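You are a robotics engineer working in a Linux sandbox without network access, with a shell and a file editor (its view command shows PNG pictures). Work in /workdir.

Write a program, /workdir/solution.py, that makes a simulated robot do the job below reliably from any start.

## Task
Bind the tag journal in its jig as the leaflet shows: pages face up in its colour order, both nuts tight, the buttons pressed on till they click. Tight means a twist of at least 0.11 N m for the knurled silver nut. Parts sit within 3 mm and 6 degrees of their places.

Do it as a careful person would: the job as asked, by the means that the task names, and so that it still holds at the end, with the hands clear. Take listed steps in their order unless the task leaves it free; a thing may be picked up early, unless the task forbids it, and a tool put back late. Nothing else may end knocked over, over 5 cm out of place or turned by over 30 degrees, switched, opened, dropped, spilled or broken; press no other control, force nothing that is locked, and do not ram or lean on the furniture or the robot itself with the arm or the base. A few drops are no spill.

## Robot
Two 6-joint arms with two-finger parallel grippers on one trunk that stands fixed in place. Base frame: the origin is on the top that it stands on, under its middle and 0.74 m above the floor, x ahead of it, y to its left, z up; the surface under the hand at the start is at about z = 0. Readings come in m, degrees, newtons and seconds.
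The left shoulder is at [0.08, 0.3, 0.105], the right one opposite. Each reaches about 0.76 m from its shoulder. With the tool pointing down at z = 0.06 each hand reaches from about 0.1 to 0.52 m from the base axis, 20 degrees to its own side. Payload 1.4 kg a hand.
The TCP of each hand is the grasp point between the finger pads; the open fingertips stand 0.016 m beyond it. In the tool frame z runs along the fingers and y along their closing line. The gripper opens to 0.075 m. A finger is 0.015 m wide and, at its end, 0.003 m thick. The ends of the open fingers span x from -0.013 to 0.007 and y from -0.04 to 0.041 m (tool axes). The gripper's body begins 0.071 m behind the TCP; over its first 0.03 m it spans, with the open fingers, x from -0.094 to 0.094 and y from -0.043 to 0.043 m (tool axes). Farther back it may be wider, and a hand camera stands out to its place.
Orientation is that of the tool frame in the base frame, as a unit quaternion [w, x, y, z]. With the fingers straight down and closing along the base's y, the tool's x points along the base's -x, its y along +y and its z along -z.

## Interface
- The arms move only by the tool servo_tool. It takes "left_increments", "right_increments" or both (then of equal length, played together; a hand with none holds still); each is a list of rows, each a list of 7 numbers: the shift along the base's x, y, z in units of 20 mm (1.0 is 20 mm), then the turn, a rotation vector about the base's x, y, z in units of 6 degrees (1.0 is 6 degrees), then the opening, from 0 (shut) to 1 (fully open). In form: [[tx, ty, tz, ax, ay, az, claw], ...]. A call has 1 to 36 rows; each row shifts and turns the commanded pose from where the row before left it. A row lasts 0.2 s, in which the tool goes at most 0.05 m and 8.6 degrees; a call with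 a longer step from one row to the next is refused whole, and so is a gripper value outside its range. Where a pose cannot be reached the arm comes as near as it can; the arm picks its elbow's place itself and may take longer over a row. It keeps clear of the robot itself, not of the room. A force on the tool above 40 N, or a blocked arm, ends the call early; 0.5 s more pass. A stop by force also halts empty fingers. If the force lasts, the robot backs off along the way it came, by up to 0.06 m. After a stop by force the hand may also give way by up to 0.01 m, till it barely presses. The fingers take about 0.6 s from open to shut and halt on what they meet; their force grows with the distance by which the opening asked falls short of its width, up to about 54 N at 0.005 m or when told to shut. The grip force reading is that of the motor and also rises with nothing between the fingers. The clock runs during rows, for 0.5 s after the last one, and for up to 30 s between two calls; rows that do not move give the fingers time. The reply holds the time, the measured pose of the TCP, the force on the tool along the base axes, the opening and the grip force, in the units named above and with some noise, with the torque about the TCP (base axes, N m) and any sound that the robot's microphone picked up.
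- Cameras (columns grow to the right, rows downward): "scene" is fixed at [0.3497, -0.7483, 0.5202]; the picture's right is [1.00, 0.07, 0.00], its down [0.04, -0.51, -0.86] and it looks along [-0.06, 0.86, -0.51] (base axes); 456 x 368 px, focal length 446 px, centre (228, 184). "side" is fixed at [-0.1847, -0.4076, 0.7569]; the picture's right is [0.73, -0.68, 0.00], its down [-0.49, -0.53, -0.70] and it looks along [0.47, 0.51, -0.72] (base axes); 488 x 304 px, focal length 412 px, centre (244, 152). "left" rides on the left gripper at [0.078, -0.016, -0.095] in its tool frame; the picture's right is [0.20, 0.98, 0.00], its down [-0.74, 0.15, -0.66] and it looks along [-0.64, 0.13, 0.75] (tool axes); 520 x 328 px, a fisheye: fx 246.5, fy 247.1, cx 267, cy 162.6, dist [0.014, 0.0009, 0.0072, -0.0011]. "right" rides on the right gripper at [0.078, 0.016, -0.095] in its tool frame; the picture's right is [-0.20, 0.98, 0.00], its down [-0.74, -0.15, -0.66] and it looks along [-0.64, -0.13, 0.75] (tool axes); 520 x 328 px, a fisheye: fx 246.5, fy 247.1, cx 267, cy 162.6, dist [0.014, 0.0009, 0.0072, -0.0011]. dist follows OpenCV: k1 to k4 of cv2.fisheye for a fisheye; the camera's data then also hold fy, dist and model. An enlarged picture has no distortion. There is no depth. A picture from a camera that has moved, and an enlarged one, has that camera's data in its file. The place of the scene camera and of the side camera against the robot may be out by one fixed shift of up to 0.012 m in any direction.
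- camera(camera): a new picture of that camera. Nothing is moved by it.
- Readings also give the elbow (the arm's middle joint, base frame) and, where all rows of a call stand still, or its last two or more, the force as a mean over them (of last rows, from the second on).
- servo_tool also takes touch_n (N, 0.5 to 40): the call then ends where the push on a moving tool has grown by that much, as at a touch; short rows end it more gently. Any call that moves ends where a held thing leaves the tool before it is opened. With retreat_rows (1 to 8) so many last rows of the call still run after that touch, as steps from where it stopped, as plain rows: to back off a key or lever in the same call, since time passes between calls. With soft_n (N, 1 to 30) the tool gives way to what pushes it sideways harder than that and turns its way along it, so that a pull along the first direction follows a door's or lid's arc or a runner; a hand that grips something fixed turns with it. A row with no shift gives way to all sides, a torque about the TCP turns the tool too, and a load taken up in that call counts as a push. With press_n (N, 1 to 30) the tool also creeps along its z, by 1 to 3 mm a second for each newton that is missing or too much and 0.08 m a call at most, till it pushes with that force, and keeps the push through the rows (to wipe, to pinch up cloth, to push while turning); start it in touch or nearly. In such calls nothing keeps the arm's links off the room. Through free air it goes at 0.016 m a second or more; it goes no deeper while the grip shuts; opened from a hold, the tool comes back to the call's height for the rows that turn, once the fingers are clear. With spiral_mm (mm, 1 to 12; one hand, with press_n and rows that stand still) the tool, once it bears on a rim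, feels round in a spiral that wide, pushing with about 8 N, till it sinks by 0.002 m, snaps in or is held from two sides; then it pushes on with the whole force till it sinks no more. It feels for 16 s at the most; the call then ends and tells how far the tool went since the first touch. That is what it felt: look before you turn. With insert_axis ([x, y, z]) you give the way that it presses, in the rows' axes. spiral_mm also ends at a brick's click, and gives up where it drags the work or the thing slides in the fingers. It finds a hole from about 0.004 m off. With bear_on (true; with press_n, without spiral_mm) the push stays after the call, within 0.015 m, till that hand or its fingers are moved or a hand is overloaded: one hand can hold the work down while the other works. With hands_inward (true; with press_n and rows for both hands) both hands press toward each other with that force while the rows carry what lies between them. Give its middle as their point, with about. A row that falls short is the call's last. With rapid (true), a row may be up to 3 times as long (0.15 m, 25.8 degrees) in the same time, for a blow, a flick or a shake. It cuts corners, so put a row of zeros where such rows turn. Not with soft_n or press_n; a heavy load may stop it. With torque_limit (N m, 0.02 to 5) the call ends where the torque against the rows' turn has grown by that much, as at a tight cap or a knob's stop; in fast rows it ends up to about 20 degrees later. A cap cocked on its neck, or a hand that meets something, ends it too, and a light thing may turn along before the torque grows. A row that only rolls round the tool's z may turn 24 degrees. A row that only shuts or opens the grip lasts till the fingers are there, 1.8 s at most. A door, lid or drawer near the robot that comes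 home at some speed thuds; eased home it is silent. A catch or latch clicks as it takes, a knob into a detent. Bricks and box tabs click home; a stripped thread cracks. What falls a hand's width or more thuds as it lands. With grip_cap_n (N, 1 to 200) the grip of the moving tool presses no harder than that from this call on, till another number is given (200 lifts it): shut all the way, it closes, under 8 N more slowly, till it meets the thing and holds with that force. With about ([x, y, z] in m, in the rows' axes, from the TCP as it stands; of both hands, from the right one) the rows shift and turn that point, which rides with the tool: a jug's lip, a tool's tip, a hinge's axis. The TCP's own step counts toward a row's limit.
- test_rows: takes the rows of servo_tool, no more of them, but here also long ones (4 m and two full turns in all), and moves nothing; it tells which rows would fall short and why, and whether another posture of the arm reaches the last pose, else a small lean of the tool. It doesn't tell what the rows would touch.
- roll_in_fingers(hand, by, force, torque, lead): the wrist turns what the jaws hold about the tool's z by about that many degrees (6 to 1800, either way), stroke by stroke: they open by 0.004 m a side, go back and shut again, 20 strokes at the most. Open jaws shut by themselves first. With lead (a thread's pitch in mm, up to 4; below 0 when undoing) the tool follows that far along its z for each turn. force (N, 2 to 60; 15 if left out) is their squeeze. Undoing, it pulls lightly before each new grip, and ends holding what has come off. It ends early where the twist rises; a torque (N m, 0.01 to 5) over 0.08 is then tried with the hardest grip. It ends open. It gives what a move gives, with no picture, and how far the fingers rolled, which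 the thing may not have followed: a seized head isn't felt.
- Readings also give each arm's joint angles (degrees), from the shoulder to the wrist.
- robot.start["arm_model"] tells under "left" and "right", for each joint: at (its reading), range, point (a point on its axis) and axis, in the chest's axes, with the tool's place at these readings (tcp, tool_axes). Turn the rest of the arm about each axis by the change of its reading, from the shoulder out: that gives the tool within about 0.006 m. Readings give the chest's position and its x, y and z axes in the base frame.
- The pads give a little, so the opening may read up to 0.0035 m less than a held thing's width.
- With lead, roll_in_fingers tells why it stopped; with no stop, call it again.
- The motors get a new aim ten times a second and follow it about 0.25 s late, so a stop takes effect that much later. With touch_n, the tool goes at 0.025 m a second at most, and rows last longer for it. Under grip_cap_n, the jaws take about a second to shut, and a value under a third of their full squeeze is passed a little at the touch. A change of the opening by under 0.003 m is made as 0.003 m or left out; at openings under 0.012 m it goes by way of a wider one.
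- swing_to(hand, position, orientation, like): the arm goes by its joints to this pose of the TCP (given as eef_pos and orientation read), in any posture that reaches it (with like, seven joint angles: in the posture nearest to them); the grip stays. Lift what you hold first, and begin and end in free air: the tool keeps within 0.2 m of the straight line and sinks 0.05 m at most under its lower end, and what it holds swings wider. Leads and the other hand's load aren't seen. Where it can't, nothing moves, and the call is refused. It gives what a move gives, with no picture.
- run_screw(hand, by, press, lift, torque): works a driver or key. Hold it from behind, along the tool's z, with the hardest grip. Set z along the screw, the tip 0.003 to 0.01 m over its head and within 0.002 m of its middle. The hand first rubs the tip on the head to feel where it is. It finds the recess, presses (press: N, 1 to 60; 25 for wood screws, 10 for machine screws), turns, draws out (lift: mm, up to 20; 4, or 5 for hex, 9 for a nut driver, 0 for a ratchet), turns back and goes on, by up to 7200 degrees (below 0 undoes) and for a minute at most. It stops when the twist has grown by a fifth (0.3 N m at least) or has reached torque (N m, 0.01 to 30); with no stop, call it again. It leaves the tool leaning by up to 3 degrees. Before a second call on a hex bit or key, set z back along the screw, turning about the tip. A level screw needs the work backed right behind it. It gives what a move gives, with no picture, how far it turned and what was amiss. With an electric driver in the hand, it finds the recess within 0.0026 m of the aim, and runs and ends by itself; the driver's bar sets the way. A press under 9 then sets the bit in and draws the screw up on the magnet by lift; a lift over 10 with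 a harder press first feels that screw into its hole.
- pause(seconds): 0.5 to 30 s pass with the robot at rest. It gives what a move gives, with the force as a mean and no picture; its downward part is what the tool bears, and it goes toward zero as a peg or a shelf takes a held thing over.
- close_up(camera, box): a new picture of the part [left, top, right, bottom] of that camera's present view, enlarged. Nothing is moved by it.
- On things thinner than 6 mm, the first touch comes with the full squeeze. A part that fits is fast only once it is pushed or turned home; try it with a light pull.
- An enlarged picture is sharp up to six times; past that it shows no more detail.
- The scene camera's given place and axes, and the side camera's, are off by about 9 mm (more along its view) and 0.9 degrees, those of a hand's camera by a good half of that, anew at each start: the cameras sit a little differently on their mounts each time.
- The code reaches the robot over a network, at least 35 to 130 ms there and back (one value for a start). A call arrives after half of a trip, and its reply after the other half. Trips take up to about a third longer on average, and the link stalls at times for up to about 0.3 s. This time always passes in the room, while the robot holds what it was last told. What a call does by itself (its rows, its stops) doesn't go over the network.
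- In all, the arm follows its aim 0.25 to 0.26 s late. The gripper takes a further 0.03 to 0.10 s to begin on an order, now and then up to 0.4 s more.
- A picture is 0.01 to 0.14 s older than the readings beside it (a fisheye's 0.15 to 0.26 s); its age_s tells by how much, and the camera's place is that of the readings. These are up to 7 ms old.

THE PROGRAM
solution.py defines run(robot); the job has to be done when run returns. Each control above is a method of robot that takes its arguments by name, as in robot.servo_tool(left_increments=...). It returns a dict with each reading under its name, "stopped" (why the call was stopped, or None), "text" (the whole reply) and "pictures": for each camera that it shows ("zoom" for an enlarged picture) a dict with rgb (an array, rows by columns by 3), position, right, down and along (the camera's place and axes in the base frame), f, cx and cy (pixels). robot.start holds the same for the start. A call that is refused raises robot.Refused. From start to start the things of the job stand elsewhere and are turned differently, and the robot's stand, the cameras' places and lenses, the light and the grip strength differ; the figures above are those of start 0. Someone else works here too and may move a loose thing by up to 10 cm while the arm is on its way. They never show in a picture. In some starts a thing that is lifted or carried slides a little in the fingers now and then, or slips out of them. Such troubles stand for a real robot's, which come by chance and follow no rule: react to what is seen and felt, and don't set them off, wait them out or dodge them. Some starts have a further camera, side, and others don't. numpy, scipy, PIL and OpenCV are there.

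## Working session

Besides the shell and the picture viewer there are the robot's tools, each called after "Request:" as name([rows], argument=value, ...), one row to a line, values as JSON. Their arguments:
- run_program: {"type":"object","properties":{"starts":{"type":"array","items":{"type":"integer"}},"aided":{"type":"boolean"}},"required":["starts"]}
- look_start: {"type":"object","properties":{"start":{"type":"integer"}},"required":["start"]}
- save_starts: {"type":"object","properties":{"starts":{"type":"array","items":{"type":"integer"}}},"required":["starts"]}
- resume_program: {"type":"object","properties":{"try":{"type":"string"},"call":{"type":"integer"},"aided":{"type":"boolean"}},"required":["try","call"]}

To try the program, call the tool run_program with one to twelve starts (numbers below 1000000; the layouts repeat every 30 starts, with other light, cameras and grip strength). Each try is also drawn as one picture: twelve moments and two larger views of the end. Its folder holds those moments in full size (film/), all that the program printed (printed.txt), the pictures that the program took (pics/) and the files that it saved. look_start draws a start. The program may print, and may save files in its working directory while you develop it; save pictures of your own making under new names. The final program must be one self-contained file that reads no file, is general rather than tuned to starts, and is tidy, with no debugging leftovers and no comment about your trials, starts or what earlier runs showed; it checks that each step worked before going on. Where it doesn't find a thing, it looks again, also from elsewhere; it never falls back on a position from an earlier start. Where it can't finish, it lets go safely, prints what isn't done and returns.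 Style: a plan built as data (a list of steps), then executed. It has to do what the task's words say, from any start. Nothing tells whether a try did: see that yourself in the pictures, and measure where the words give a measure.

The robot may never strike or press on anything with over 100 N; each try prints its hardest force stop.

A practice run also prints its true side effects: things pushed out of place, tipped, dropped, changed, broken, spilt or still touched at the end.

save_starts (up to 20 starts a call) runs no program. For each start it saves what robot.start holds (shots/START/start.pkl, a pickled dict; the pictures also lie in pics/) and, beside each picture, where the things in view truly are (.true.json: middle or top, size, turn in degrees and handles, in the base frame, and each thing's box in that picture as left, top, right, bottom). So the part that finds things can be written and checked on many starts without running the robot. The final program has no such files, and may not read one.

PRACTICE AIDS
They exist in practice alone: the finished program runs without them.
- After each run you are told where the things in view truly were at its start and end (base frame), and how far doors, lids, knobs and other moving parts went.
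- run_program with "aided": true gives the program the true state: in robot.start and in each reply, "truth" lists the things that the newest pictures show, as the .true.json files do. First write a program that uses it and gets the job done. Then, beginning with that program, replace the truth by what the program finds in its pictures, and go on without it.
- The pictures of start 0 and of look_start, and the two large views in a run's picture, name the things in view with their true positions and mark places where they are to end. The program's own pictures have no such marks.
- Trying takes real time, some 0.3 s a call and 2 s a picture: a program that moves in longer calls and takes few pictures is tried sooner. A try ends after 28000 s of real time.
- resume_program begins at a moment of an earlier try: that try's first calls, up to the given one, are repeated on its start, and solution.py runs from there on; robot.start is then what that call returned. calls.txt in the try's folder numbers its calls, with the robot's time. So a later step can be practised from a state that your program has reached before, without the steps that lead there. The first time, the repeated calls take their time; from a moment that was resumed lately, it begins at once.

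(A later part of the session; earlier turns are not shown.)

```bash
cd /workdir && ls && wc -l src/*.py
```

```text
build.sh
colours.pkl
crop.py
dev.py
e1.py
ed.py
fingers.pkl
lib.py
off1.py
off10.py
off11.py
off12.py
off13.py
off2.py
off20.py
off21.py
off3.py
off30.py
off31.py
off32.py
off33.py
off34.py
off35.py
off36.py
off37.py
off38.py
off39.py
off4.py
off40.py
off41.py
off42.py
off5.py
off6.py
off7.py
off8.py
off9.py
old
pics
runs
shots
show.py
solution.py
src
start0
state.py
tools_truth.py
tr.py
views.pkl
   199 src/a_core.py
   249 src/b_shapes.py
   184 src/c_vision.py
   130 src/d_belief.py
    90 src/dev_hooks.py
    31 src/dev_rec.py
   195 src/e_arm.py
   393 src/f_bench.py
   195 src/g_reach.py
   347 src/h_job.py
     5 src/state.py
    17 src/test_small.py
  2035 total
```

```bash
cd /workdir && cat src/f_bench.py
```

```text
# ---------------------------------------------------------------- the things on the bench

class Thing:
    """Something that has been seen. Its pose is kept in the tool's frame while an arm holds it."""

    def __init__(self, name, shape, local=np.eye(4), holder=None):
        self.name, self.shape, self.local, self.holder = name, shape, local, holder
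        self.levelled = self.fitted = False

    def correct(self, step):
        self.local = nudged(self.local, step)

    @property
    def kind(self):
        return PARTS[self.name].kind

    @property
    def round(self):
        return self.shape.symmetry == 0

    @property
    def small(self):
        return self.shape.symmetry != 1

    @property
    def loose(self):
        return not (self.holder or self.fitted)

    @property
    def pose(self):
        return self.holder.tool @ self.local if self.holder else self.local

    @property
    def middle(self):
        return apply(self.pose, self.shape.middle)

    @property
    def corners(self):
        return apply(self.pose, self.shape.corners)

    def slopes(self):
        if not self.holder:
            return [(self, np.eye(6))]
        return self.holder.geometry.slopes(self.pose[:3, 3]) + [(self, rotated(self.holder.tool[:3, :3]))]

    def gap(self, points):
        """How far the points are from the thing's outline, seen from above it."""
        flat, corners = apply(inverse(self.pose), points)[..., :2], self.shape.corners[:, :2]
        return np.linalg.norm(flat - flat.clip(corners.min(0), corners.max(0)), axis=-1)


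# How far a thing may have moved since it was last seen: not at all, or hardly, a little and much.
UNMOVED = [np.zeros((6, 6))]
MOVED = [spread(0.15 * MM, 0.3 * DEG), spread(1.5 * MM, 3 * DEG), spread(4 * MM, 10 * DEG)]


class Bench:
    """Keeps track of the parts with the hands' cameras."""

    def __init__(self, robot):
        self.belief = Belief()
        self.arms = [Arm(robot, side, self.belief) for side in ("left", "right")]
        self.things, self.stands, self.lost, self.fingers = [], [], {}, {}
        for arm in self.arms:
            self.fingers[arm] = Thing("fingers", fingers_shape(FULL_OPENING), holder=arm)
            self.belief.renew(self.fingers[arm], spread(0.2 * MM, 0.3 * DEG))

    def named(self, name):
        return [thing for thing in self.things if thing.name == name]

    @property
    def jig(self):
        return self.named("jig")[0]

    def park(self, arm):
        if arm.tool[1, 3] * arm.sense < 0.42 or arm.tool[2, 3] < 0.11:
            arm.travel(pose((0.27, 0.46 * arm.sense, 0.125), hand_down(120 * DEG * arm.sense)))

    def make_way_for(self, arm):
        self.park(self.arms[arm is self.arms[0]])

    # -------- bookkeeping

    def add(self, name, T, covariance, arm):
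        """Notes a part that the arm's camera sees at the pose T."""
        thing = Thing(name, PARTS[name].kind.shape, T)
        self.things.append(thing)
        self.belief.renew(thing, covariance)
        self.belief.recast(thing, thing.slopes() + arm.geometry.camera_slopes(T[:3, 3]))
        return thing

    def forget(self, thing):
        self.hand_over(thing, None)
        self.lost[thing.name] = thing.middle
        self.things.remove(thing)
        self.belief.drop(thing)

    def hand_over(self, thing, holder):
        """From now on the thing goes with that arm's tool, or, with None, stays where it is."""
        T, slopes = thing.pose, thing.slopes()
        if thing.holder:
            thing.holder.held = None
        if holder:
            holder.held = thing
            slopes = through(rotated(holder.tool[:3, :3].T),
                             slopes + through(-np.eye(6), holder.geometry.slopes(T[:3, 3])))
        thing.holder, thing.local, thing.levelled = holder, inverse(holder.tool) @ T if holder else T, False
        self.belief.recast(thing, slopes)

    def attach(self, thing, base, place, covariance):
        """From now on the thing is taken to sit at that place on the base, give or take."""
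        thing.local, thing.fitted = base.pose @ place, True
        self.belief.renew(thing, covariance)
        self.belief.recast(thing, thing.slopes() + through(carried(base.pose[:3, :3] @ place[:3, 3]), base.slopes()))

    def unsettle(self, thing, covariance):
        self.belief.renew(thing, covariance, kept=1.0)

    # -------- measuring

    def view(self, arm, picture, subject=None):
        blockers = [(fingers_shape(arm.reading("opening")), arm.tool)]
        blockers += [(thing.shape, thing.pose) for thing in self.things if thing is not subject and not thing.loose]
        if not subject or subject.name not in ("jig", "posts"):
            blockers += [(JIG.shape, jig.pose) for jig in self.named("jig")]
        return View(picture, arm.geometry.camera, blockers)

    def zoom(self, arm, points, margin=8):
        """An enlarged picture of the part of the camera's view in which the points lie."""
        pixels = arm.lens.project(apply(inverse(arm.geometry.camera), points)).clip(20, arm.lens.size - 20)
        middle, half = (pixels.min(0) + pixels.max(0)) / 2, np.maximum(np.ptp(pixels, axis=0) / 2 + margin, 36)
        return arm.picture(np.clip([middle - half, middle + half], 0, arm.lens.size).astype(int).ravel().tolist())

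    def observe(self, arm, picture, thing, moves=UNMOVED, least=0.62, share=0.1):
        """Learns from the thing's edges in the picture. Tells if it is there; None if it is out of view."""
        view, place = self.view(arm, picture, thing), thing.pose[:3, 3]
        slopes = thing.slopes() + through(-np.eye(6), arm.geometry.camera_slopes(place))
        sight = place - view.eye
        pixel = np.linalg.norm(sight) / picture.focal[0]
        floor = spread(0.1 * MM + 0.7 * pixel, 2.5 * DEG) if thing.round else spread(0.06 * MM + 0.25 * pixel, 0.1 * DEG)
        floor[:3, :3] += np.outer(sight, sight) * (0.001 + np.sqrt(floor[0, 0]) / np.ptp(thing.shape.corners[:, 1])) ** 2
        best, top_merit = None, 0.0
        for rank, move in enumerate(moves):
            sighting = view.fit(thing.shape, thing.pose, 2 * (self.belief.doubt(slopes) + floor + move))
            if sighting is None or sighting.share < share:
                if rank == 0:
                    return None
                continue
            share = max(share, 0.7 * sighting.share)
            sizes, ways = np.linalg.eigh(sighting.information)
            root = (ways * np.sqrt(sizes.clip(1e-3))).T
            residual = root @ between(thing.pose, sighting.pose) + np.linalg.solve(root.T, sighting.pull)
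            noise = np.eye(6) + root @ floor @ root.T
            surprise = self.belief.surprise(through(root, slopes), residual, noise + root @ move @ root.T)
            merit = sighting.quality - 0.04 * rank - 0.003 * surprise
            if sighting.quality > least + 0.05 * rank and surprise < 50 and merit > top_merit:
                best, top_merit = (rank, through(root, slopes), residual, noise), merit
            if top_merit > 0.88 and surprise < 15:
                break
        if best is None:
            return False
        self.unsettle(thing, moves[best[0]])
        self.belief.learn(*best[1:])
        if thing.loose and (best[0] or not thing.levelled):
            self._level(thing)
        return True

    def _level(self, thing):
        """Takes the thing to lie flat on one of the bench's levels, once only one of them suits it."""
        slopes, noise = [(thing, np.eye(6)[2:5])], spread(0.4 * MM, 0.15 * DEG)[2:5, 2:5]
        levels = [JIG_TOP] if thing.name == "jig" else [TABLE_TOP, BOARD_TOP] + [STAND_TOP] * (not thing.round)
        residuals = [np.r_[level - thing.pose[2, 3], np.cross(thing.pose[:3, 2], EZ)[:2]] for level in levels]
        surprises = np.array([self.belief.surprise(slopes, residual, noise) for residual in residuals])
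        thing.levelled = surprises.min() < 12 and np.sum(surprises < surprises.min() + 12) == 1
        if thing.levelled:
            self.belief.learn(slopes, residuals[surprises.argmin()], noise)

    def look(self, arm):
        """A wide picture, from which the fingers and the flat things near by are measured again."""
        picture = arm.picture()
        if arm.claw == 1:
            self.observe(arm, picture, self.fingers[arm], least=0.8, share=0.35)
        for thing in self.things:
            if thing.loose and not thing.round and np.linalg.norm(thing.middle - picture.read[:3, 3]) < 0.33:
                self.observe(arm, picture, thing, least=0.8, share=0.6)
        return picture

    def check(self, arm, thing):
        """Looks closely at a thing and tells whether it is there; follows it if it has moved a little."""
        return bool(self.observe(arm, self.zoom(arm, thing.corners, margin=14), thing, MOVED))


# ---------------------------------------------------------------- searching

# Places from which an arm looks round: x, y to its own side, heading of the camera's side, lean.
FIRST_LOOKS = [(0.30, 0.24, 90, 0), (0.30, 0.11, 90, 0), (0.27, -0.01, 90, 10), (0.17, 0.13, 170, 0),
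               (0.30, 0.37, 90, 0)]
FURTHER_LOOKS = [(0.30, 0.42, 180, 0), (0.28, 0.52, 270, 0), (0.40, 0.52, 210, 12), (0.40, 0.40, 240, 12),
                 (0.40, 0.28, 60, -12), (0.40, 0.16, 60, -12), (0.40, 0.08, 120, 12), (0.24, 0.22, 180, 0),
                 (0.08, 0.16, 60, 0), (0.08, 0.16, 120, 0), (0.24, 0.52, 210, 0), (0.08, 0.52, 150, -12),
                 (0.08, 0.52, 330, 0)]
LOOK_HEIGHT = 0.12


def lookout(arm, x, y, heading, lean):
    return pose((x, y * arm.sense, LOOK_HEIGHT), hand_down(heading * DEG * arm.sense, lean * DEG))


def tipped(guesses, *angles):
    """The guesses, tipped about their middles by each of the angles and to all sides."""
    return [(kind, swung(apply(T, kind.shape.middle), (x, y, 0)) @ T) for kind, T in guesses for angle in angles
            for x, y in ring(0, 0, angle * DEG, 1 + round(11 * abs(np.sin(angle * DEG)) ** 0.5))]


def deepened(covariance, sight, share):
    """The covariance with more doubt along the line of sight."""
    return covariance + np.pad(np.outer(sight, sight), (0, 3)) * share ** 2


def small_attempts(kinds, spot, eye, depth_doubt):
    """For round parts seen at a spot: lying flat, there or beside it, or aslant, or on their rim or face."""
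    flat = [(kind, pose(spot - kind.shape.middle)) for kind in kinds]
    nuts, buttons = ([guess for guess in flat if (guess[0] is NUT) == wanted] for wanted in (True, False))
    turned = nuts + [(kind, T @ flat_pose(0, 0, 0, yaw * DEG)) for kind, T in buttons for yaw in (0, 10, 20)]
    beside = [(kind, shifted(T, (x, y, 0))) for kind, T in turned for x, y in ring(0, 0, 0.45 * kind.width, 5)]
    level, anyhow = (deepened(spread(4 * MM, np.array(angles) * DEG), spot - eye, depth_doubt)
                     for angles in ((5, 5, 3), (12, 12, 12)))
    return [(turned, level), (beside, level), (tipped(nuts, 40, 88) + tipped(buttons, 22), anyhow),
            (tipped(buttons, 55, 90, 125, 155, 180), anyhow)]


def own_colour(view, kind, T):
    """The colour that a part at T shows, or None.

    From the side only a nut is known, by the gleam of its facets; a button's back has to show its dark hole.
    """
    eye = apply(inverse(T), view.eye)
    if kind.shape.sidelong(eye):
        side = np.array([[(x, y, z) for z in (3, 5.5, 8)] for x, y in ring(0, 0, 8, 48) if unit(eye[:2]) @ (x, y) > 3])
        shades = sampled(view.picture.rgb, view.project(apply(T, side * MM))).astype(float)
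        striped = shades.mean(1).std(0).mean() > 20 + 4 * shades.std(1).mean()
        return np.median(shades, axis=(0, 1)) if kind is NUT and striped else None
    colour, hole = view.colour(apply(T, kind.face * (1, 1, eye[2] > 0))), view.colour(apply(T, band(1.2, 0)))
    if colour is None or eye[2] > 0 or kind in REVERSIBLE:
        return colour
    return colour if hole is not None and hole.max() < 0.8 * colour.max() + 15 else None


def recognise(view, attempts, names):
    """Name, pose and covariance of the part that fits best in the first attempt in which one fits.

    An attempt is a list of (kind, pose) guesses and their covariance.
    """
    for guesses, covariance in attempts:
        found = []
        for kind, T in guesses:
            sighting = view.fit(kind.shape, T, covariance)
            if sighting and sighting.share > 0.55 and apply(sighting.pose, kind.shape.middle)[2] > -12 * MM:
                needed = 0.68 if kind.shape.sidelong(apply(inverse(sighting.pose), view.eye)) else 0.76
                colour = own_colour(view, kind, sighting.pose) if sighting.quality > needed else None
                found += [(sighting.quality, name, sighting.pose, covariance / 4) for name in names
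                          if PARTS[name].kind is kind and looks_like(name, colour)]
        if found:
            return max(found, key=lambda entry: entry[0])[1:]
    return None


class Scout:
    """Finds the parts that are missing."""

    def __init__(self, bench):
        self.bench, self.dead_ends = bench, []

    def missing(self):
        return [name for name, part in PARTS.items() if len(self.bench.named(name)) < part.count]

    def _taken(self, place, family, thorough):
        """Whether a known thing accounts for what is seen at a place; a lost one may lie on top of others."""
        if any(LEAFLET.distance(apply(inverse(jig.pose), place * (1, 1, 0) + 10 * MM * EZ)) < -5 * MM
               for jig in self.bench.named("jig")):
            return True
        if thorough:
            return any(thing.kind in family and (thing.loose or thing.round)
                       and np.linalg.norm(thing.middle - place) < 14 * MM for thing in self.bench.things)
        return any(thing.gap(place) < 4 * MM for thing in self.bench.things if not thing.holder)

    def _identify(self, arm, attempts):
        """Enlarges a spot and notes the missing part that is there, if there is one."""
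        picture = self.bench.zoom(arm, np.vstack([apply(T, kind.shape.corners) for kind, T in attempts[0][0]]))
        best = recognise(self.bench.view(arm, picture), attempts, self.missing())
        if best:
            self.bench.observe(arm, picture, self.bench.add(*best, arm))
        return best is not None

    def _seek_flat(self, arm, picture, family, kinds, thorough):
        tilt = 7 if thorough else 2
        covariance = spread(np.array([3, 3, 7]) * MM, np.array([tilt, tilt, 3]) * DEG)
        view, hints, middle = self.bench.view(arm, picture), [], kinds[0].shape.middle
        for level in JIG_TOP + np.array([0, 18, 36] if thorough else [0]) * MM:
            for T in view.flat_candidates(kinds[0], level):
                place = apply(T, middle)
                if np.linalg.norm(place - view.eye) < 0.35 and not self._taken(place, family, thorough):
                    hints += [view.fit(kind.shape, T, covariance) for kind in kinds]
        hints = [hint for hint in hints if hint and hint.share > 0.6 and hint.quality > (0.5 if thorough else 0.7)]
        tried = []
        for hint in sorted(hints, key=lambda hint: -hint.quality):
            T = arm.geometry.camera @ inverse(view.camera) @ hint.pose
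            colour = view.colour(apply(hint.pose, kinds[0].face))
            fresh = not any(within(T, other, 2 * MM, 3 * DEG) for other in tried)
            wanted = any(hint.quality > 0.7 or looks_like(name, colour)
                         for name in self.missing() if PARTS[name].kind in kinds)
            if fresh and wanted and len(tried) < 8 and not self._taken(apply(T, middle), family, thorough):
                flat = [(kind, T) for kind in kinds]
                anyhow = deepened(spread(4 * MM, 10 * DEG), apply(T, middle) - view.eye, 0.05)
                self._identify(arm, [(flat, covariance)] + [(tipped(flat, 22, 45, 75), anyhow)] * thorough)
                tried.append(T)

    def _seek_small(self, arm, picture, family, kinds, thorough):
        view = self.bench.view(arm, picture)
        spots = [spot for spot in view.small_candidates(BOARD_TOP + 3 * MM)
                 if np.linalg.norm(spot - view.eye) < 0.3 and not self._taken(spot, family, thorough)
                 and sum(np.linalg.norm(spot - tried) < 12 * MM for tried in self.dead_ends) < 3]
        spots.sort(key=lambda spot: any(shape.distance(apply(inverse(T), spot)) < 10 * MM for shape, T in self.bench.stands))
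        for spot in spots[:8 if thorough else 5]:
            attempts = small_attempts(kinds, spot, view.eye, 0.08 if thorough else 0.03)
            wanted = any(PARTS[name].kind in kinds for name in self.missing())
            if wanted and not self._taken(spot, family, thorough) and not self._identify(arm, attempts):
                self.dead_ends.append(spot)

    def _seek_on_posts(self, arm):
        """Tries whether a missing flat part hangs on the posts or leans on their tips."""
        kinds = {PARTS[name].kind for name in self.missing()} & {PAGE, COVER, SPACER, BAR}
        for jig in self.bench.named("jig"):
            guesses = [(kind, jig.pose @ pose(EZ * height * MM, turn(-EY * pitch * DEG))) for kind in kinds
                       for height in (THREAD_FOOT - 2, POST_HEIGHT) for pitch in (0, 7, 14, 21)]
            if guesses and np.linalg.norm(jig.pose[:3, 3] - arm.tool[:3, 3]) < 0.16:
                self._identify(arm, [(guesses, spread(3 * MM, 4 * DEG))])

    def _seek(self, arm, T, thorough=False):
        """Looks for all that is missing, with the tool at T or as near to it as it gets."""
        self.bench.make_way_for(arm)
        with suppress(Trouble):
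            arm.travel(T)
        arm.open()
        picture = self.bench.look(arm)
        if thorough:
            self._seek_on_posts(arm)
        for method, family in ((self._seek_flat, [JIG]), (self._seek_flat, [PAGE]), (self._seek_flat, [COVER]),
                               (self._seek_flat, [SPACER, BAR]), (self._seek_small, [NUT, SMALL_BUTTON, LARGE_BUTTON])):
            kinds = [kind for kind in family if any(PARTS[name].kind is kind for name in self.missing())]
            if kinds:
                method(arm, picture, family, kinds, thorough)

    def survey(self):
        bench = self.bench
        for arm, place in itertools.product(bench.arms, FIRST_LOOKS):
            self._seek(arm, lookout(arm, *place))
        for arm, place in itertools.product(bench.arms[::-1], FURTHER_LOOKS):
            if self.missing():
                self._seek(arm, lookout(arm, *place))
        self.find("jig").shape = FRAME
        bench.stands = [(TAG_STANDS if thing.shape.symmetry == 1 else STRIP_STAND, raised(thing.pose, STAND_TOP - thing.pose[2, 3]))
                        for thing in bench.things if not thing.round and thing.name != "jig" and thing.pose[2, 3] > JIG_TOP]

    def _lookouts(self, place):
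        """Arms and poses from which to search: round the place first, then everywhere."""
        general = [(arm, lookout(arm, *spot)) for arm in self.bench.arms for spot in FIRST_LOOKS + FURTHER_LOOKS]
        if place is None:
            return general
        near = [(arm, arm.above(arm.tool, CLEAR_HEIGHT)) for arm in self.bench.arms
                if np.linalg.norm(arm.tool[:2, 3] - place[:2]) < 0.1]
        arm = self.bench.arms[int(place[1] < 0)]
        foot = arm.chain.points[0]
        for angle, back in ((0, 40), (85, 80), (-85, 80), (0, 130), (0, -50)):
            rotation = hand_down(arm.easy_heading(place) + angle * DEG)
            span = (place + rotation[:, 0] * back * MM - foot)[:2]
            position = foot[:2] + unit(span) * np.clip(np.linalg.norm(span), 0.18, 0.42)
            if position[0] > 0.14:
                near.append((arm, pose((*position, LOOK_HEIGHT), rotation)))
        return near + sorted(general, key=lambda entry: np.linalg.norm(apply(entry[1], -0.06 * EX) - place))

    def find(self, name):
        """A loose part of that name; one that has strayed from its stand comes first."""
        self.dead_ends = []
        for arm, T in self._lookouts(self.bench.lost.get(name)):
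            if name in self.missing():
                self._seek(arm, T, thorough=True)
        known = [thing for thing in self.bench.named(name) if thing.loose]
        if not known:
            raise Trouble(f"no {name} is to be seen")
        return min(known, key=lambda thing: (thing.levelled and thing.pose[2, 3] > JIG_TOP, -thing.pose[1, 3]))
```

```bash
cd /workdir && cat src/a_core.py src/b_shapes.py
```

```text
import itertools
from collections import namedtuple
from contextlib import suppress
from functools import cached_property, lru_cache

import cv2
import numpy as np
from scipy import fft, ndimage
from scipy.linalg import block_diag
from scipy.spatial import ConvexHull
from scipy.spatial.transform import Rotation

MM = 0.001
DEG = np.pi / 180
EX, EY, EZ = np.eye(3)


class Trouble(Exception):
    """A step did not work out."""


# ---------------------------------------------------------------- poses (4 x 4 matrices)

def unit(v):
    return v / np.linalg.norm(v, axis=-1, keepdims=True)


def turn(vector):
    return cv2.Rodrigues(np.asarray(vector, float))[0]


def turn_vector(rotation):
    return Rotation.from_matrix(rotation).as_rotvec()


def pose(position=(0, 0, 0), rotation=np.eye(3)):
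    T = np.eye(4)
    T[:3, :3], T[:3, 3] = rotation, position
    return T


def flat_pose(x, y, z, yaw):
    return pose((x, y, z), turn(EZ * yaw))


def inverse(T):
    return pose(-T[:3, :3].T @ T[:3, 3], T[:3, :3].T)


def apply(T, points):
    return np.asarray(points) @ T[:3, :3].T + T[:3, 3]


def shifted(T, shift):
    return pose(T[:3, 3] + shift, T[:3, :3])


def raised(T, height):
    return shifted(T, EZ * height)


def swung(point, vector):
    """The move that turns by a rotation vector about a point."""
    rotation = turn(vector)
    return pose(point - rotation @ point, rotation)


def nudged(T, step):
    """T, shifted by step[:3] and turned about its own origin by step[3:] (outer axes)."""
    return pose(T[:3, 3] + step[:3], turn(step[3:]) @ T[:3, :3])


def between(A, B):
    """The step with which nudged() takes A to B."""
    return np.r_[B[:3, 3] - A[:3, 3], turn_vector(B[:3, :3] @ A[:3, :3].T)]


def within(A, B, shift, angle):
    step = between(A, B)
    return np.linalg.norm(step[:3]) < shift and np.linalg.norm(step[3:]) < angle


def righting(axis):
    """The least turn, as a vector, that makes the axis vertical."""
    across = np.cross(axis * np.sign(axis[2]), EZ)
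    return across / np.sinc(np.arcsin(min(np.linalg.norm(across), 1)) / np.pi)


def hand_down(heading, lean=0.0):
    """Tool axes with the fingers down, the camera's side towards heading, the wrist leant that way."""
    return turn(EZ * heading) @ turn(EY * lean) @ np.diag([1.0, -1.0, -1.0])


# ---------------------------------------------------------------- pictures

class Picture:
    """One picture with its lens. Points are given in the camera's own frame."""

    def __init__(self, data):
        self.rgb = np.asarray(data["rgb"])
        self.size = np.array(self.rgb.shape[1::-1])
        self.focal = np.array([data["f"], data.get("fy", data["f"])], float)
        self.centre = np.array([data["cx"], data["cy"]], float) - 0.5
        self.dist = np.asarray(data["dist"], float) if data.get("model") == "fisheye" else None
        axes = np.column_stack([data["right"], data["down"], data["along"]])
        self.read = pose(data["position"], Rotation.from_matrix(axes).as_matrix())

    @cached_property
    def toned(self):
        return toned(self.rgb)

    @cached_property
    def field(self):
        return edge_field(self.toned)

    def _bent(self, angle):
        return angle * np.polyval(np.r_[self.dist[::-1], 1.0], angle ** 2)

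    def project(self, points):
        xy, z = points[..., :2], points[..., 2:]
        if self.dist is None:
            return xy / np.maximum(z, 1e-4) * self.focal + self.centre
        radius = np.maximum(np.linalg.norm(xy, axis=-1, keepdims=True), 1e-9)
        return xy / radius * self._bent(np.minimum(np.arctan2(radius, z), 1.9)) * self.focal + self.centre

    def rays(self, pixels):
        xy = (np.asarray(pixels, float) - self.centre) / self.focal
        if self.dist is None:
            return unit(np.concatenate([xy, np.ones_like(xy[..., :1])], -1))
        bent = np.maximum(np.linalg.norm(xy, axis=-1, keepdims=True), 1e-9)
        table = np.linspace(0, 1.9, 400)
        angle = np.interp(bent, self._bent(table), table)
        return np.concatenate([xy / bent * np.sin(angle), np.cos(angle)], -1)

    def shows(self, pixels, margin=2):
        inside = np.all((pixels >= margin) & (pixels <= self.size - 1 - margin), axis=-1)
        if self.dist is not None:
            inside &= np.linalg.norm((pixels - self.centre) / self.focal, axis=-1) < 1.05
        return inside


# ---------------------------------------------------------------- one arm's links

class Chain:
    """Forward and inverse kinematics, from the robot's own arm model."""

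    def __init__(self, model, chest):
        self.used = [i for i, axis in enumerate(model["axis"]) if np.any(axis)]
        self.at = np.array(model["at"])[self.used] * DEG
        self.limits = np.array(model["range"])[self.used] * DEG
        self.points = np.array(model["point"])[self.used] + chest
        self.axes = unit(np.array(model["axis"], float)[self.used])
        axes = Rotation.from_matrix(np.array(model["tool_axes"]).T).as_matrix()
        self.tool = pose(np.array(model["tcp"]) + chest, axes)
        self.limits[2, 0] = self.joints_for(shifted(self.tool, EX))[2] + 8 * DEG

    def forward(self, joints):
        """The tool's pose, its step (as in nudged) for each joint's turn, and the joints' loads."""
        T, axes, points = np.eye(4), np.zeros((6, 3)), np.zeros((6, 3))
        for i, (angle, axis, point) in enumerate(zip(joints - self.at, self.axes, self.points)):
            axes[i], points[i] = T[:3, :3] @ axis, apply(T, point)
            T = T @ swung(point, axis * angle)
        T = T @ self.tool
        weights = ((2, points[2], 12), (3, points[3], 9), (6, (points[5] + T[:3, 3]) / 2, 9))
        loads = sum((np.cross(place - points, -EZ * newtons) * axes).sum(1) * (np.arange(6) < link)
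                    for link, place, newtons in weights)
        return T, np.hstack([np.cross(axes, T[:3, 3] - points), axes]).T, loads

    def joints_for(self, T):
        """Joint angles, elbow up, that bring the tool to T; beyond its length the arm is straight."""
        base, shoulder, elbow, wrist, knuckle, spindle = self.points
        hub = spindle + self.axes[5] * ((knuckle - spindle) @ self.axes[5])
        move = T @ inverse(self.tool)
        side = self.axes[1]
        ahead = np.cross(side, EZ)

        def angle(axis, a, b):
            return np.arctan2(axis @ np.cross(a, b), a @ b - (a @ axis) * (b @ axis))

        q0 = angle(self.axes[0], ahead, apply(move, hub) - base)
        back = turn(-self.axes[0] * q0)
        goal, rotation = base + back @ (apply(move, hub) - base), back @ move[:3, :3]
        spin = rotation @ self.axes[5]
        pitch = angle(side, self.axes[5], spin)
        pitched = turn(side * pitch)
        q4 = angle(self.axes[4], self.axes[5], pitched.T @ spin)
        q5 = angle(self.axes[5], side, turn(-self.axes[4] * q4) @ pitched.T @ rotation @ side)
        span = goal - pitched @ (hub - wrist) - shoulder
        upper, fore = elbow - shoulder, wrist - elbow
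        a, b = np.linalg.norm(upper), np.linalg.norm(fore)
        cosine = (span @ span - a * a - b * b) / (2 * a * b)
        q2 = np.arccos(np.clip(cosine, -1, 1)) - angle(side, upper, fore)
        q1 = angle(side, upper + turn(side * q2) @ fore, span)
        return self.at + np.array([q0, q1, q2, pitch - q1 - q2, q4, q5])

    def slack(self, T):
        """How far the joint nearest to its end is from it at the pose T (below 0: out of reach)."""
        joints = self.joints_for(T)
        return min((joints - self.limits[:, 0]).min(), (self.limits[:, 1] - joints).min())


# ---------------------------------------------------------------- shapes of the kit's parts

def box_outline(back, front, half_width):
    return [(front, -half_width), (front, half_width), (back, half_width), (back, -half_width)]


def block(xs, ys, zs):
    return list(itertools.product(xs, ys, zs))


def ring(x, y, radius, count=24):
    angles = np.arange(count) * 2 * np.pi / count
    return np.c_[x + radius * np.cos(angles), y + radius * np.sin(angles)]


def line_edges(a, b, drop=0.0, sure=True, spacing=2.5):
    """Edge samples from a to b (mm). A row: point, direction, height of the wall below, surely seen."""
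    a, b = np.array(a, float), np.array(b, float)
    length = np.linalg.norm(b - a)
    end = min(1.5 / length, 0.25)
    parts = np.linspace(end, 1 - end, max(3, int(length / spacing)))
    return np.array([[*(a + (b - a) * t) * MM, *unit(b - a), drop * MM, sure] for t in parts])


def ring_edges(x, y, z, radius, drop=0.0, sure=True, sense=1):
    return np.array([[u * MM, v * MM, z * MM, sense * (y - v) / radius, sense * (u - x) / radius, 0, drop * MM, sure]
                     for u, v in ring(x, y, radius, int(10 + 3 * radius))])


class Shape:
    """Convex solids and the edges that they show. Built in mm, used in m.

    Symmetry is the number of turns about z that look alike (0: round). A plain back is known by its outline.
    """

    def __init__(self, symmetry, plain_back=False):
        self.symmetry, self.plain_back = symmetry, plain_back
        self.samples = np.zeros((0, 8))
        self.corners = np.zeros((0, 3))
        self.hulls, self.rods = [], []

    def edged(self, samples):
        self.samples = np.vstack([self.samples, samples])
        return self

    def solid(self, corners):
        corners = np.array(corners, float) * MM
        self.corners = np.vstack([self.corners, corners])
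        self.hulls.append(np.unique(ConvexHull(corners).equations.round(7), axis=0))
        return self

    def slab(self, outline, low, high, foot=True):
        for a, b in zip(outline, outline[1:] + outline[:1]):
            self.edged(line_edges((*a, high), (*b, high), high - low))
            if foot:
                self.edged(line_edges((*a, low), (*b, low), low - high, sure=False, spacing=5))
        return self.solid([(x, y, z) for x, y in outline for z in (low, high)])

    def rod(self, x, y, radius, low, high, sure=True):
        self.rods.append((x, y, radius, low, high, sure))
        return self.solid([(u, v, z) for u, v in ring(x, y, radius, 16) for z in (low, high)])

    def pierced(self, thickness):
        for y in (-POST_Y, POST_Y):
            self.edged(ring_edges(0, y, thickness, HOLE_RADIUS, thickness, sense=-1))
        return self

    @property
    def middle(self):
        return (self.corners.min(0) + self.corners.max(0)) / 2

    def sidelong(self, eye):
        """Whether this is a round shape that shows the eye little but its side, and so its whole outline."""
        width, _, height = np.ptp(self.corners, axis=0)
        return self.symmetry == 0 and abs(unit(eye)[2]) < min(0.45, 0.65 * height / width)

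    def edges(self, eye):
        """The samples that can be seen from the eye, with the outlines of round solids."""
        samples = [self.samples]
        for x, y, radius, low, high, sure in self.rods:
            aside = unit(np.cross(EZ, eye / MM - (x, y, 0)) + 1e-9)[:2] * radius
            samples.append(line_edges((*((x, y) + aside), low), (*((x, y) + aside), high), 0, sure, 1.5))
            samples.append(line_edges((*((x, y) - aside), high), (*((x, y) - aside), low), 0, sure, 1.5))
        samples = np.vstack(samples)
        if self.sidelong(eye):
            samples[:, 7] = np.where(np.abs(samples[:, 5]) > 0.5, 2, 0.5)
        elif self.plain_back and eye[2] < 0:
            samples[:, 7] = 1
        return samples[~self.hides(samples[:, :3], eye, -0.15 * MM)]

    def hides(self, points, eye, margin):
        """Which points have one of the solids, grown by the margin, between them and the eye."""
        hidden = np.zeros(len(points), bool)
        for planes in self.hulls:
            outside = points @ planes[:, :3].T + planes[:, 3] - margin
            rate = (eye - points) @ planes[:, :3].T + 1e-12
            crossing = -outside / rate
            enters = np.where(rate < 0, crossing, 0).max(1)
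            hidden |= np.maximum(enters, 0) < np.where(rate > 0, crossing, 1).min(1).clip(max=1)
        return hidden

    def distance(self, points):
        """How far the points lie outside the solids, at the least."""
        return np.min([(points @ planes[:, :3].T + planes[:, 3]).max(-1) for planes in self.hulls], axis=0)


# Flat parts have their origin under the middle between the holes, with x away from the tag's tip.
POST_Y, POST_RADIUS, THREAD_FOOT, POST_HEIGHT, HOLE_RADIUS = 18, 2.5, 40, 50, 2.9
STUD_X, STUD_HEIGHT = {"teal button": -56, "cream button": -92.8}, 6
STRIP = box_outline(-8, 8, 28)


def tag_outline(margin=0.0):
    half = [(9 + margin, 28 + margin), (-104 - 0.4 * margin, 28 + margin), (-116 - margin, 16 + 0.4 * margin)]
    return half + [(x, -y) for x, y in half[::-1]]


def tag_shape(thickness):
    return Shape(1).slab(tag_outline(), 0, thickness).pierced(thickness)


def frame_shape():
    """The jig's frame, with its origin on the back cover that lies in it."""
    return Shape(1).slab(box_outline(-130, 23, 42), -3, 0)


def with_posts(shape):
    for y in (-POST_Y, POST_Y):
        shape.rod(0, y, POST_RADIUS, 1, POST_HEIGHT - 2).edged(ring_edges(0, y, POST_HEIGHT, 1.3))
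    return shape


def stud_shape():
    shape = Shape(0).rod(0, 0, 2, 0, 4.8, sure=False).edged(ring_edges(0, 0, 0, 2, sure=False))
    return shape.edged(ring_edges(0, 0, 4.8, 2)).edged(ring_edges(0, 0, STUD_HEIGHT, 1))


def nut_shape():
    shape = Shape(0).rod(0, 0, 7.95, 0.5, 10.5, sure=False)
    for face, rim in ((0, 0.5), (11, 10.5)):
        shape.edged(ring_edges(0, 0, face, 7.45)).edged(ring_edges(0, 0, rim, 7.95, sure=False))
        shape.edged(ring_edges(0, 0, face, 2.78, sense=-1))
    return shape.solid([(x, y, z) for x, y in ring(0, 0, 7.45, 16) for z in (0, 11)])


def button_shape(radius):
    face, decal = radius - 1, radius - 1.2
    shape = Shape(0, plain_back=True).rod(0, 0, radius, 0.5, 8.9, sure=False).edged(ring_edges(0, 0, 10, 0.24 * decal))
    for z, size in ((0.5, radius), (8.9, radius), (10, face)):
        shape.edged(ring_edges(0, 0, z, size, sure=False))
    for x, y in ring(0, 0, 0.6 * decal, 12):
        shape.edged(ring_edges(x, y, 10, 0.14 * decal)[::2])
    shape.edged(ring_edges(0, 0, 0, radius - 0.5)).edged(ring_edges(0, 0, 0, 2.4, sense=-1))
    return shape.solid([(x, y, z) for x, y in ring(0, 0, face, 16) for z in (0, 10)])


def fingers_shape(opening):
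    """Both fingers in the tool frame; the samples are their outline as the hand's camera sees it."""
    shape = Shape(1)
    for sense in (-1, 1):
        def at(x, out, z):
            return x, sense * (opening / MM / 2 + out), z
        knee = [at(7, 0.5, -11.4), at(7, 7.7, -11.4), at(-28.9, 0.9, -11.4), at(-28.9, 3, -11.4)]
        shape.solid(knee + [at(x, out, 16) for x in (7, -4.8) for out in (0, 2.8)])
        shape.solid(knee + [at(7, 6, -75), at(7, 35, -75), at(-85, 2.9, -75), at(-85, 20, -75)])
        outline = [at(7.2, 19.1, -39.3), knee[1], at(7, 2.8, 16), at(7, 0.1, 16), at(-4.8, 0, 16), at(-37.8, 1.2, -21.5)]
        for a, b in zip(outline[::sense], outline[::sense][1:]):
            shape.edged(line_edges(a, b, spacing=2))
    return shape.solid(block((-94, 12), (-60, 60), (-71, -140)))


def body_shape(sense):
    """The robot's pole and its arms' feet, with the room that the arm on that side has to leave them."""
    pole = Shape(1).rod(0, 0, 52, 0, 42).rod(0, 0, 35, 0, 400)
    return pole.rod(60, 300 * sense, 66, 0, 190).rod(60, -300 * sense, 82, 0, 190)


def hand_balls(sense):
    """Middle (tool frame) and radius of the balls that stand for the hand's bulk."""
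    return np.array([(0, 0, 0, 14), (0, -30, -50, 21), (0, 30, -50, 21), (88, -15 * sense, -129, 10),
                     (-44, 0, -92, 51), (-44, 0, -130, 51), (-44, 0, -175, 51)]) * MM


def patch(xs, ys, z):
    return np.array([(x, y, z) for x in np.linspace(*xs, 9) for y in np.linspace(*ys, 9)]) * MM


def band(radius, z):
    return np.array([(x, y, z) for x, y in ring(0, 0, radius)]) * MM


class Kind:
    """A part's form. Its face is a set of points at which it shows its own colour."""

    def __init__(self, shape, height, width, face):
        self.shape, self.height, self.width, self.face = shape, height, width, face


PAGE = Kind(tag_shape(2.5).slab(box_outline(-103.5, -65.5, 21), 2.5, 5, foot=False), 2.5 * MM, 56 * MM,
            patch((-60, -8), (-24, 24), 2.5))
COVER = Kind(tag_shape(4), 4 * MM, 56 * MM, patch((-100, -8), (-24, 24), 4))
SPACER = Kind(Shape(2).slab(STRIP, 0, 3).pierced(3), 3 * MM, 56 * MM, patch((-5, 5), (-12, 12), 3))
BAR = Kind(Shape(2).slab(STRIP, 0, 4).pierced(4), 4 * MM, 56 * MM, patch((-5, 5), (-12, 12), 4))
NUT = Kind(nut_shape(), 11 * MM, 16 * MM, band(5, 11))
SMALL_BUTTON = Kind(button_shape(9), 10 * MM, 18 * MM, band(7, 10))
LARGE_BUTTON = Kind(button_shape(15), 10 * MM, 30 * MM, band(12.3, 10))
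JIG = Kind(with_posts(frame_shape()).slab(tag_outline(0.3), -0.1, 0, foot=False), 0.0, 84 * MM,
           patch((-100, -8), (-24, 24), 0))
REVERSIBLE = (SPACER, BAR, NUT)
FRAME, POSTS, STUD = frame_shape(), with_posts(Shape(1)), stud_shape()

# What the hands keep clear of: the kit's board and leaflet in the jig's frame, a flat part's stands
# in that part's frame, the table in the base frame.
TABLE_TOP, BOARD_TOP, JIG_TOP, STAND_TOP = 0.0, 9 * MM, 13 * MM, 17 * MM
BOARD = Shape(1).solid(block((-449, 341), (-165, 165), (-40, -4)))
LEAFLET = Shape(1).solid(block((-290, 240), (-180, -385), [-13]) + block((-290, 240), [-385], [268]))
TAG_STANDS = Shape(1).solid(block((-25, -17), (-18, 18), (-30, 0))).solid(block((-94, -86), (-18, 18), (-30, 0)))
STRIP_STAND = Shape(2).solid(block((-4, 4), (-13, 13), (-30, 0)))
TABLE = Shape(1).solid(block((-999, 999), (-999, 999), (-300, 0)))

# looks: ranges of hue (degrees), saturation and brightness, any of which is taken for the part's colour
Part = namedtuple("Part", "kind count looks")
ANY_HUE, ANY = (0, 360), (0, 1)
PARTS = {
    "jig": Part(JIG, 1, [(ANY_HUE, (0, 0.5), (0, 0.55))]),
    "black page": Part(PAGE, 1, [(ANY_HUE, (0, 0.42), (0, 0.45))]),
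    "pink page": Part(PAGE, 1, [((290, 344), (0.2, 1), (0.4, 1))]),
    "cream page": Part(PAGE, 1, [(ANY_HUE, (0, 0.16), (0.5, 1)), ((10, 50), (0, 0.36), (0.5, 1))]),
    "teal page": Part(PAGE, 1, [((160, 205), (0.5, 1), (0.2, 1))]),
    "yellow page": Part(PAGE, 1, [((40, 75), (0.45, 1), (0.35, 1))]),
    "purple page": Part(PAGE, 1, [((245, 288), (0.45, 1), (0.15, 1))]),
    "red cover": Part(COVER, 1, [((346, 375), (0.5, 1), (0.25, 1))]),
    "spacer": Part(SPACER, 6, [((15, 44), (0.22, 0.66), (0.25, 1))]),
    "brass bar": Part(BAR, 1, [((33, 65), (0.69, 1), (0.2, 1)), (ANY_HUE, (0, 0.12), (0.7, 1))]),
    "nut": Part(NUT, 2, [(ANY_HUE, (0, 0.4), (0.15, 1))]),
    "teal button": Part(SMALL_BUTTON, 1, [((150, 215), ANY, (0.2, 1)), ((165, 200), (0.55, 1), ANY),
                                          (ANY_HUE, (0, 0.15), (0.6, 1))]),
    "cream button": Part(LARGE_BUTTON, 1, [(ANY_HUE, (0, 0.4), (0.5, 1))]),
}


def looks_like(name, rgb):
    if rgb is None:
        return False
    hue, saturation, brightness = cv2.cvtColor(np.float32([[rgb]]) / 255, cv2.COLOR_RGB2HSV)[0, 0]
    return any((hue - h[0]) % 360 <= h[1] - h[0] and s[0] <= saturation <= s[1] and v[0] <= brightness <= v[1]
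               for h, s, v in PARTS[name].looks)
```

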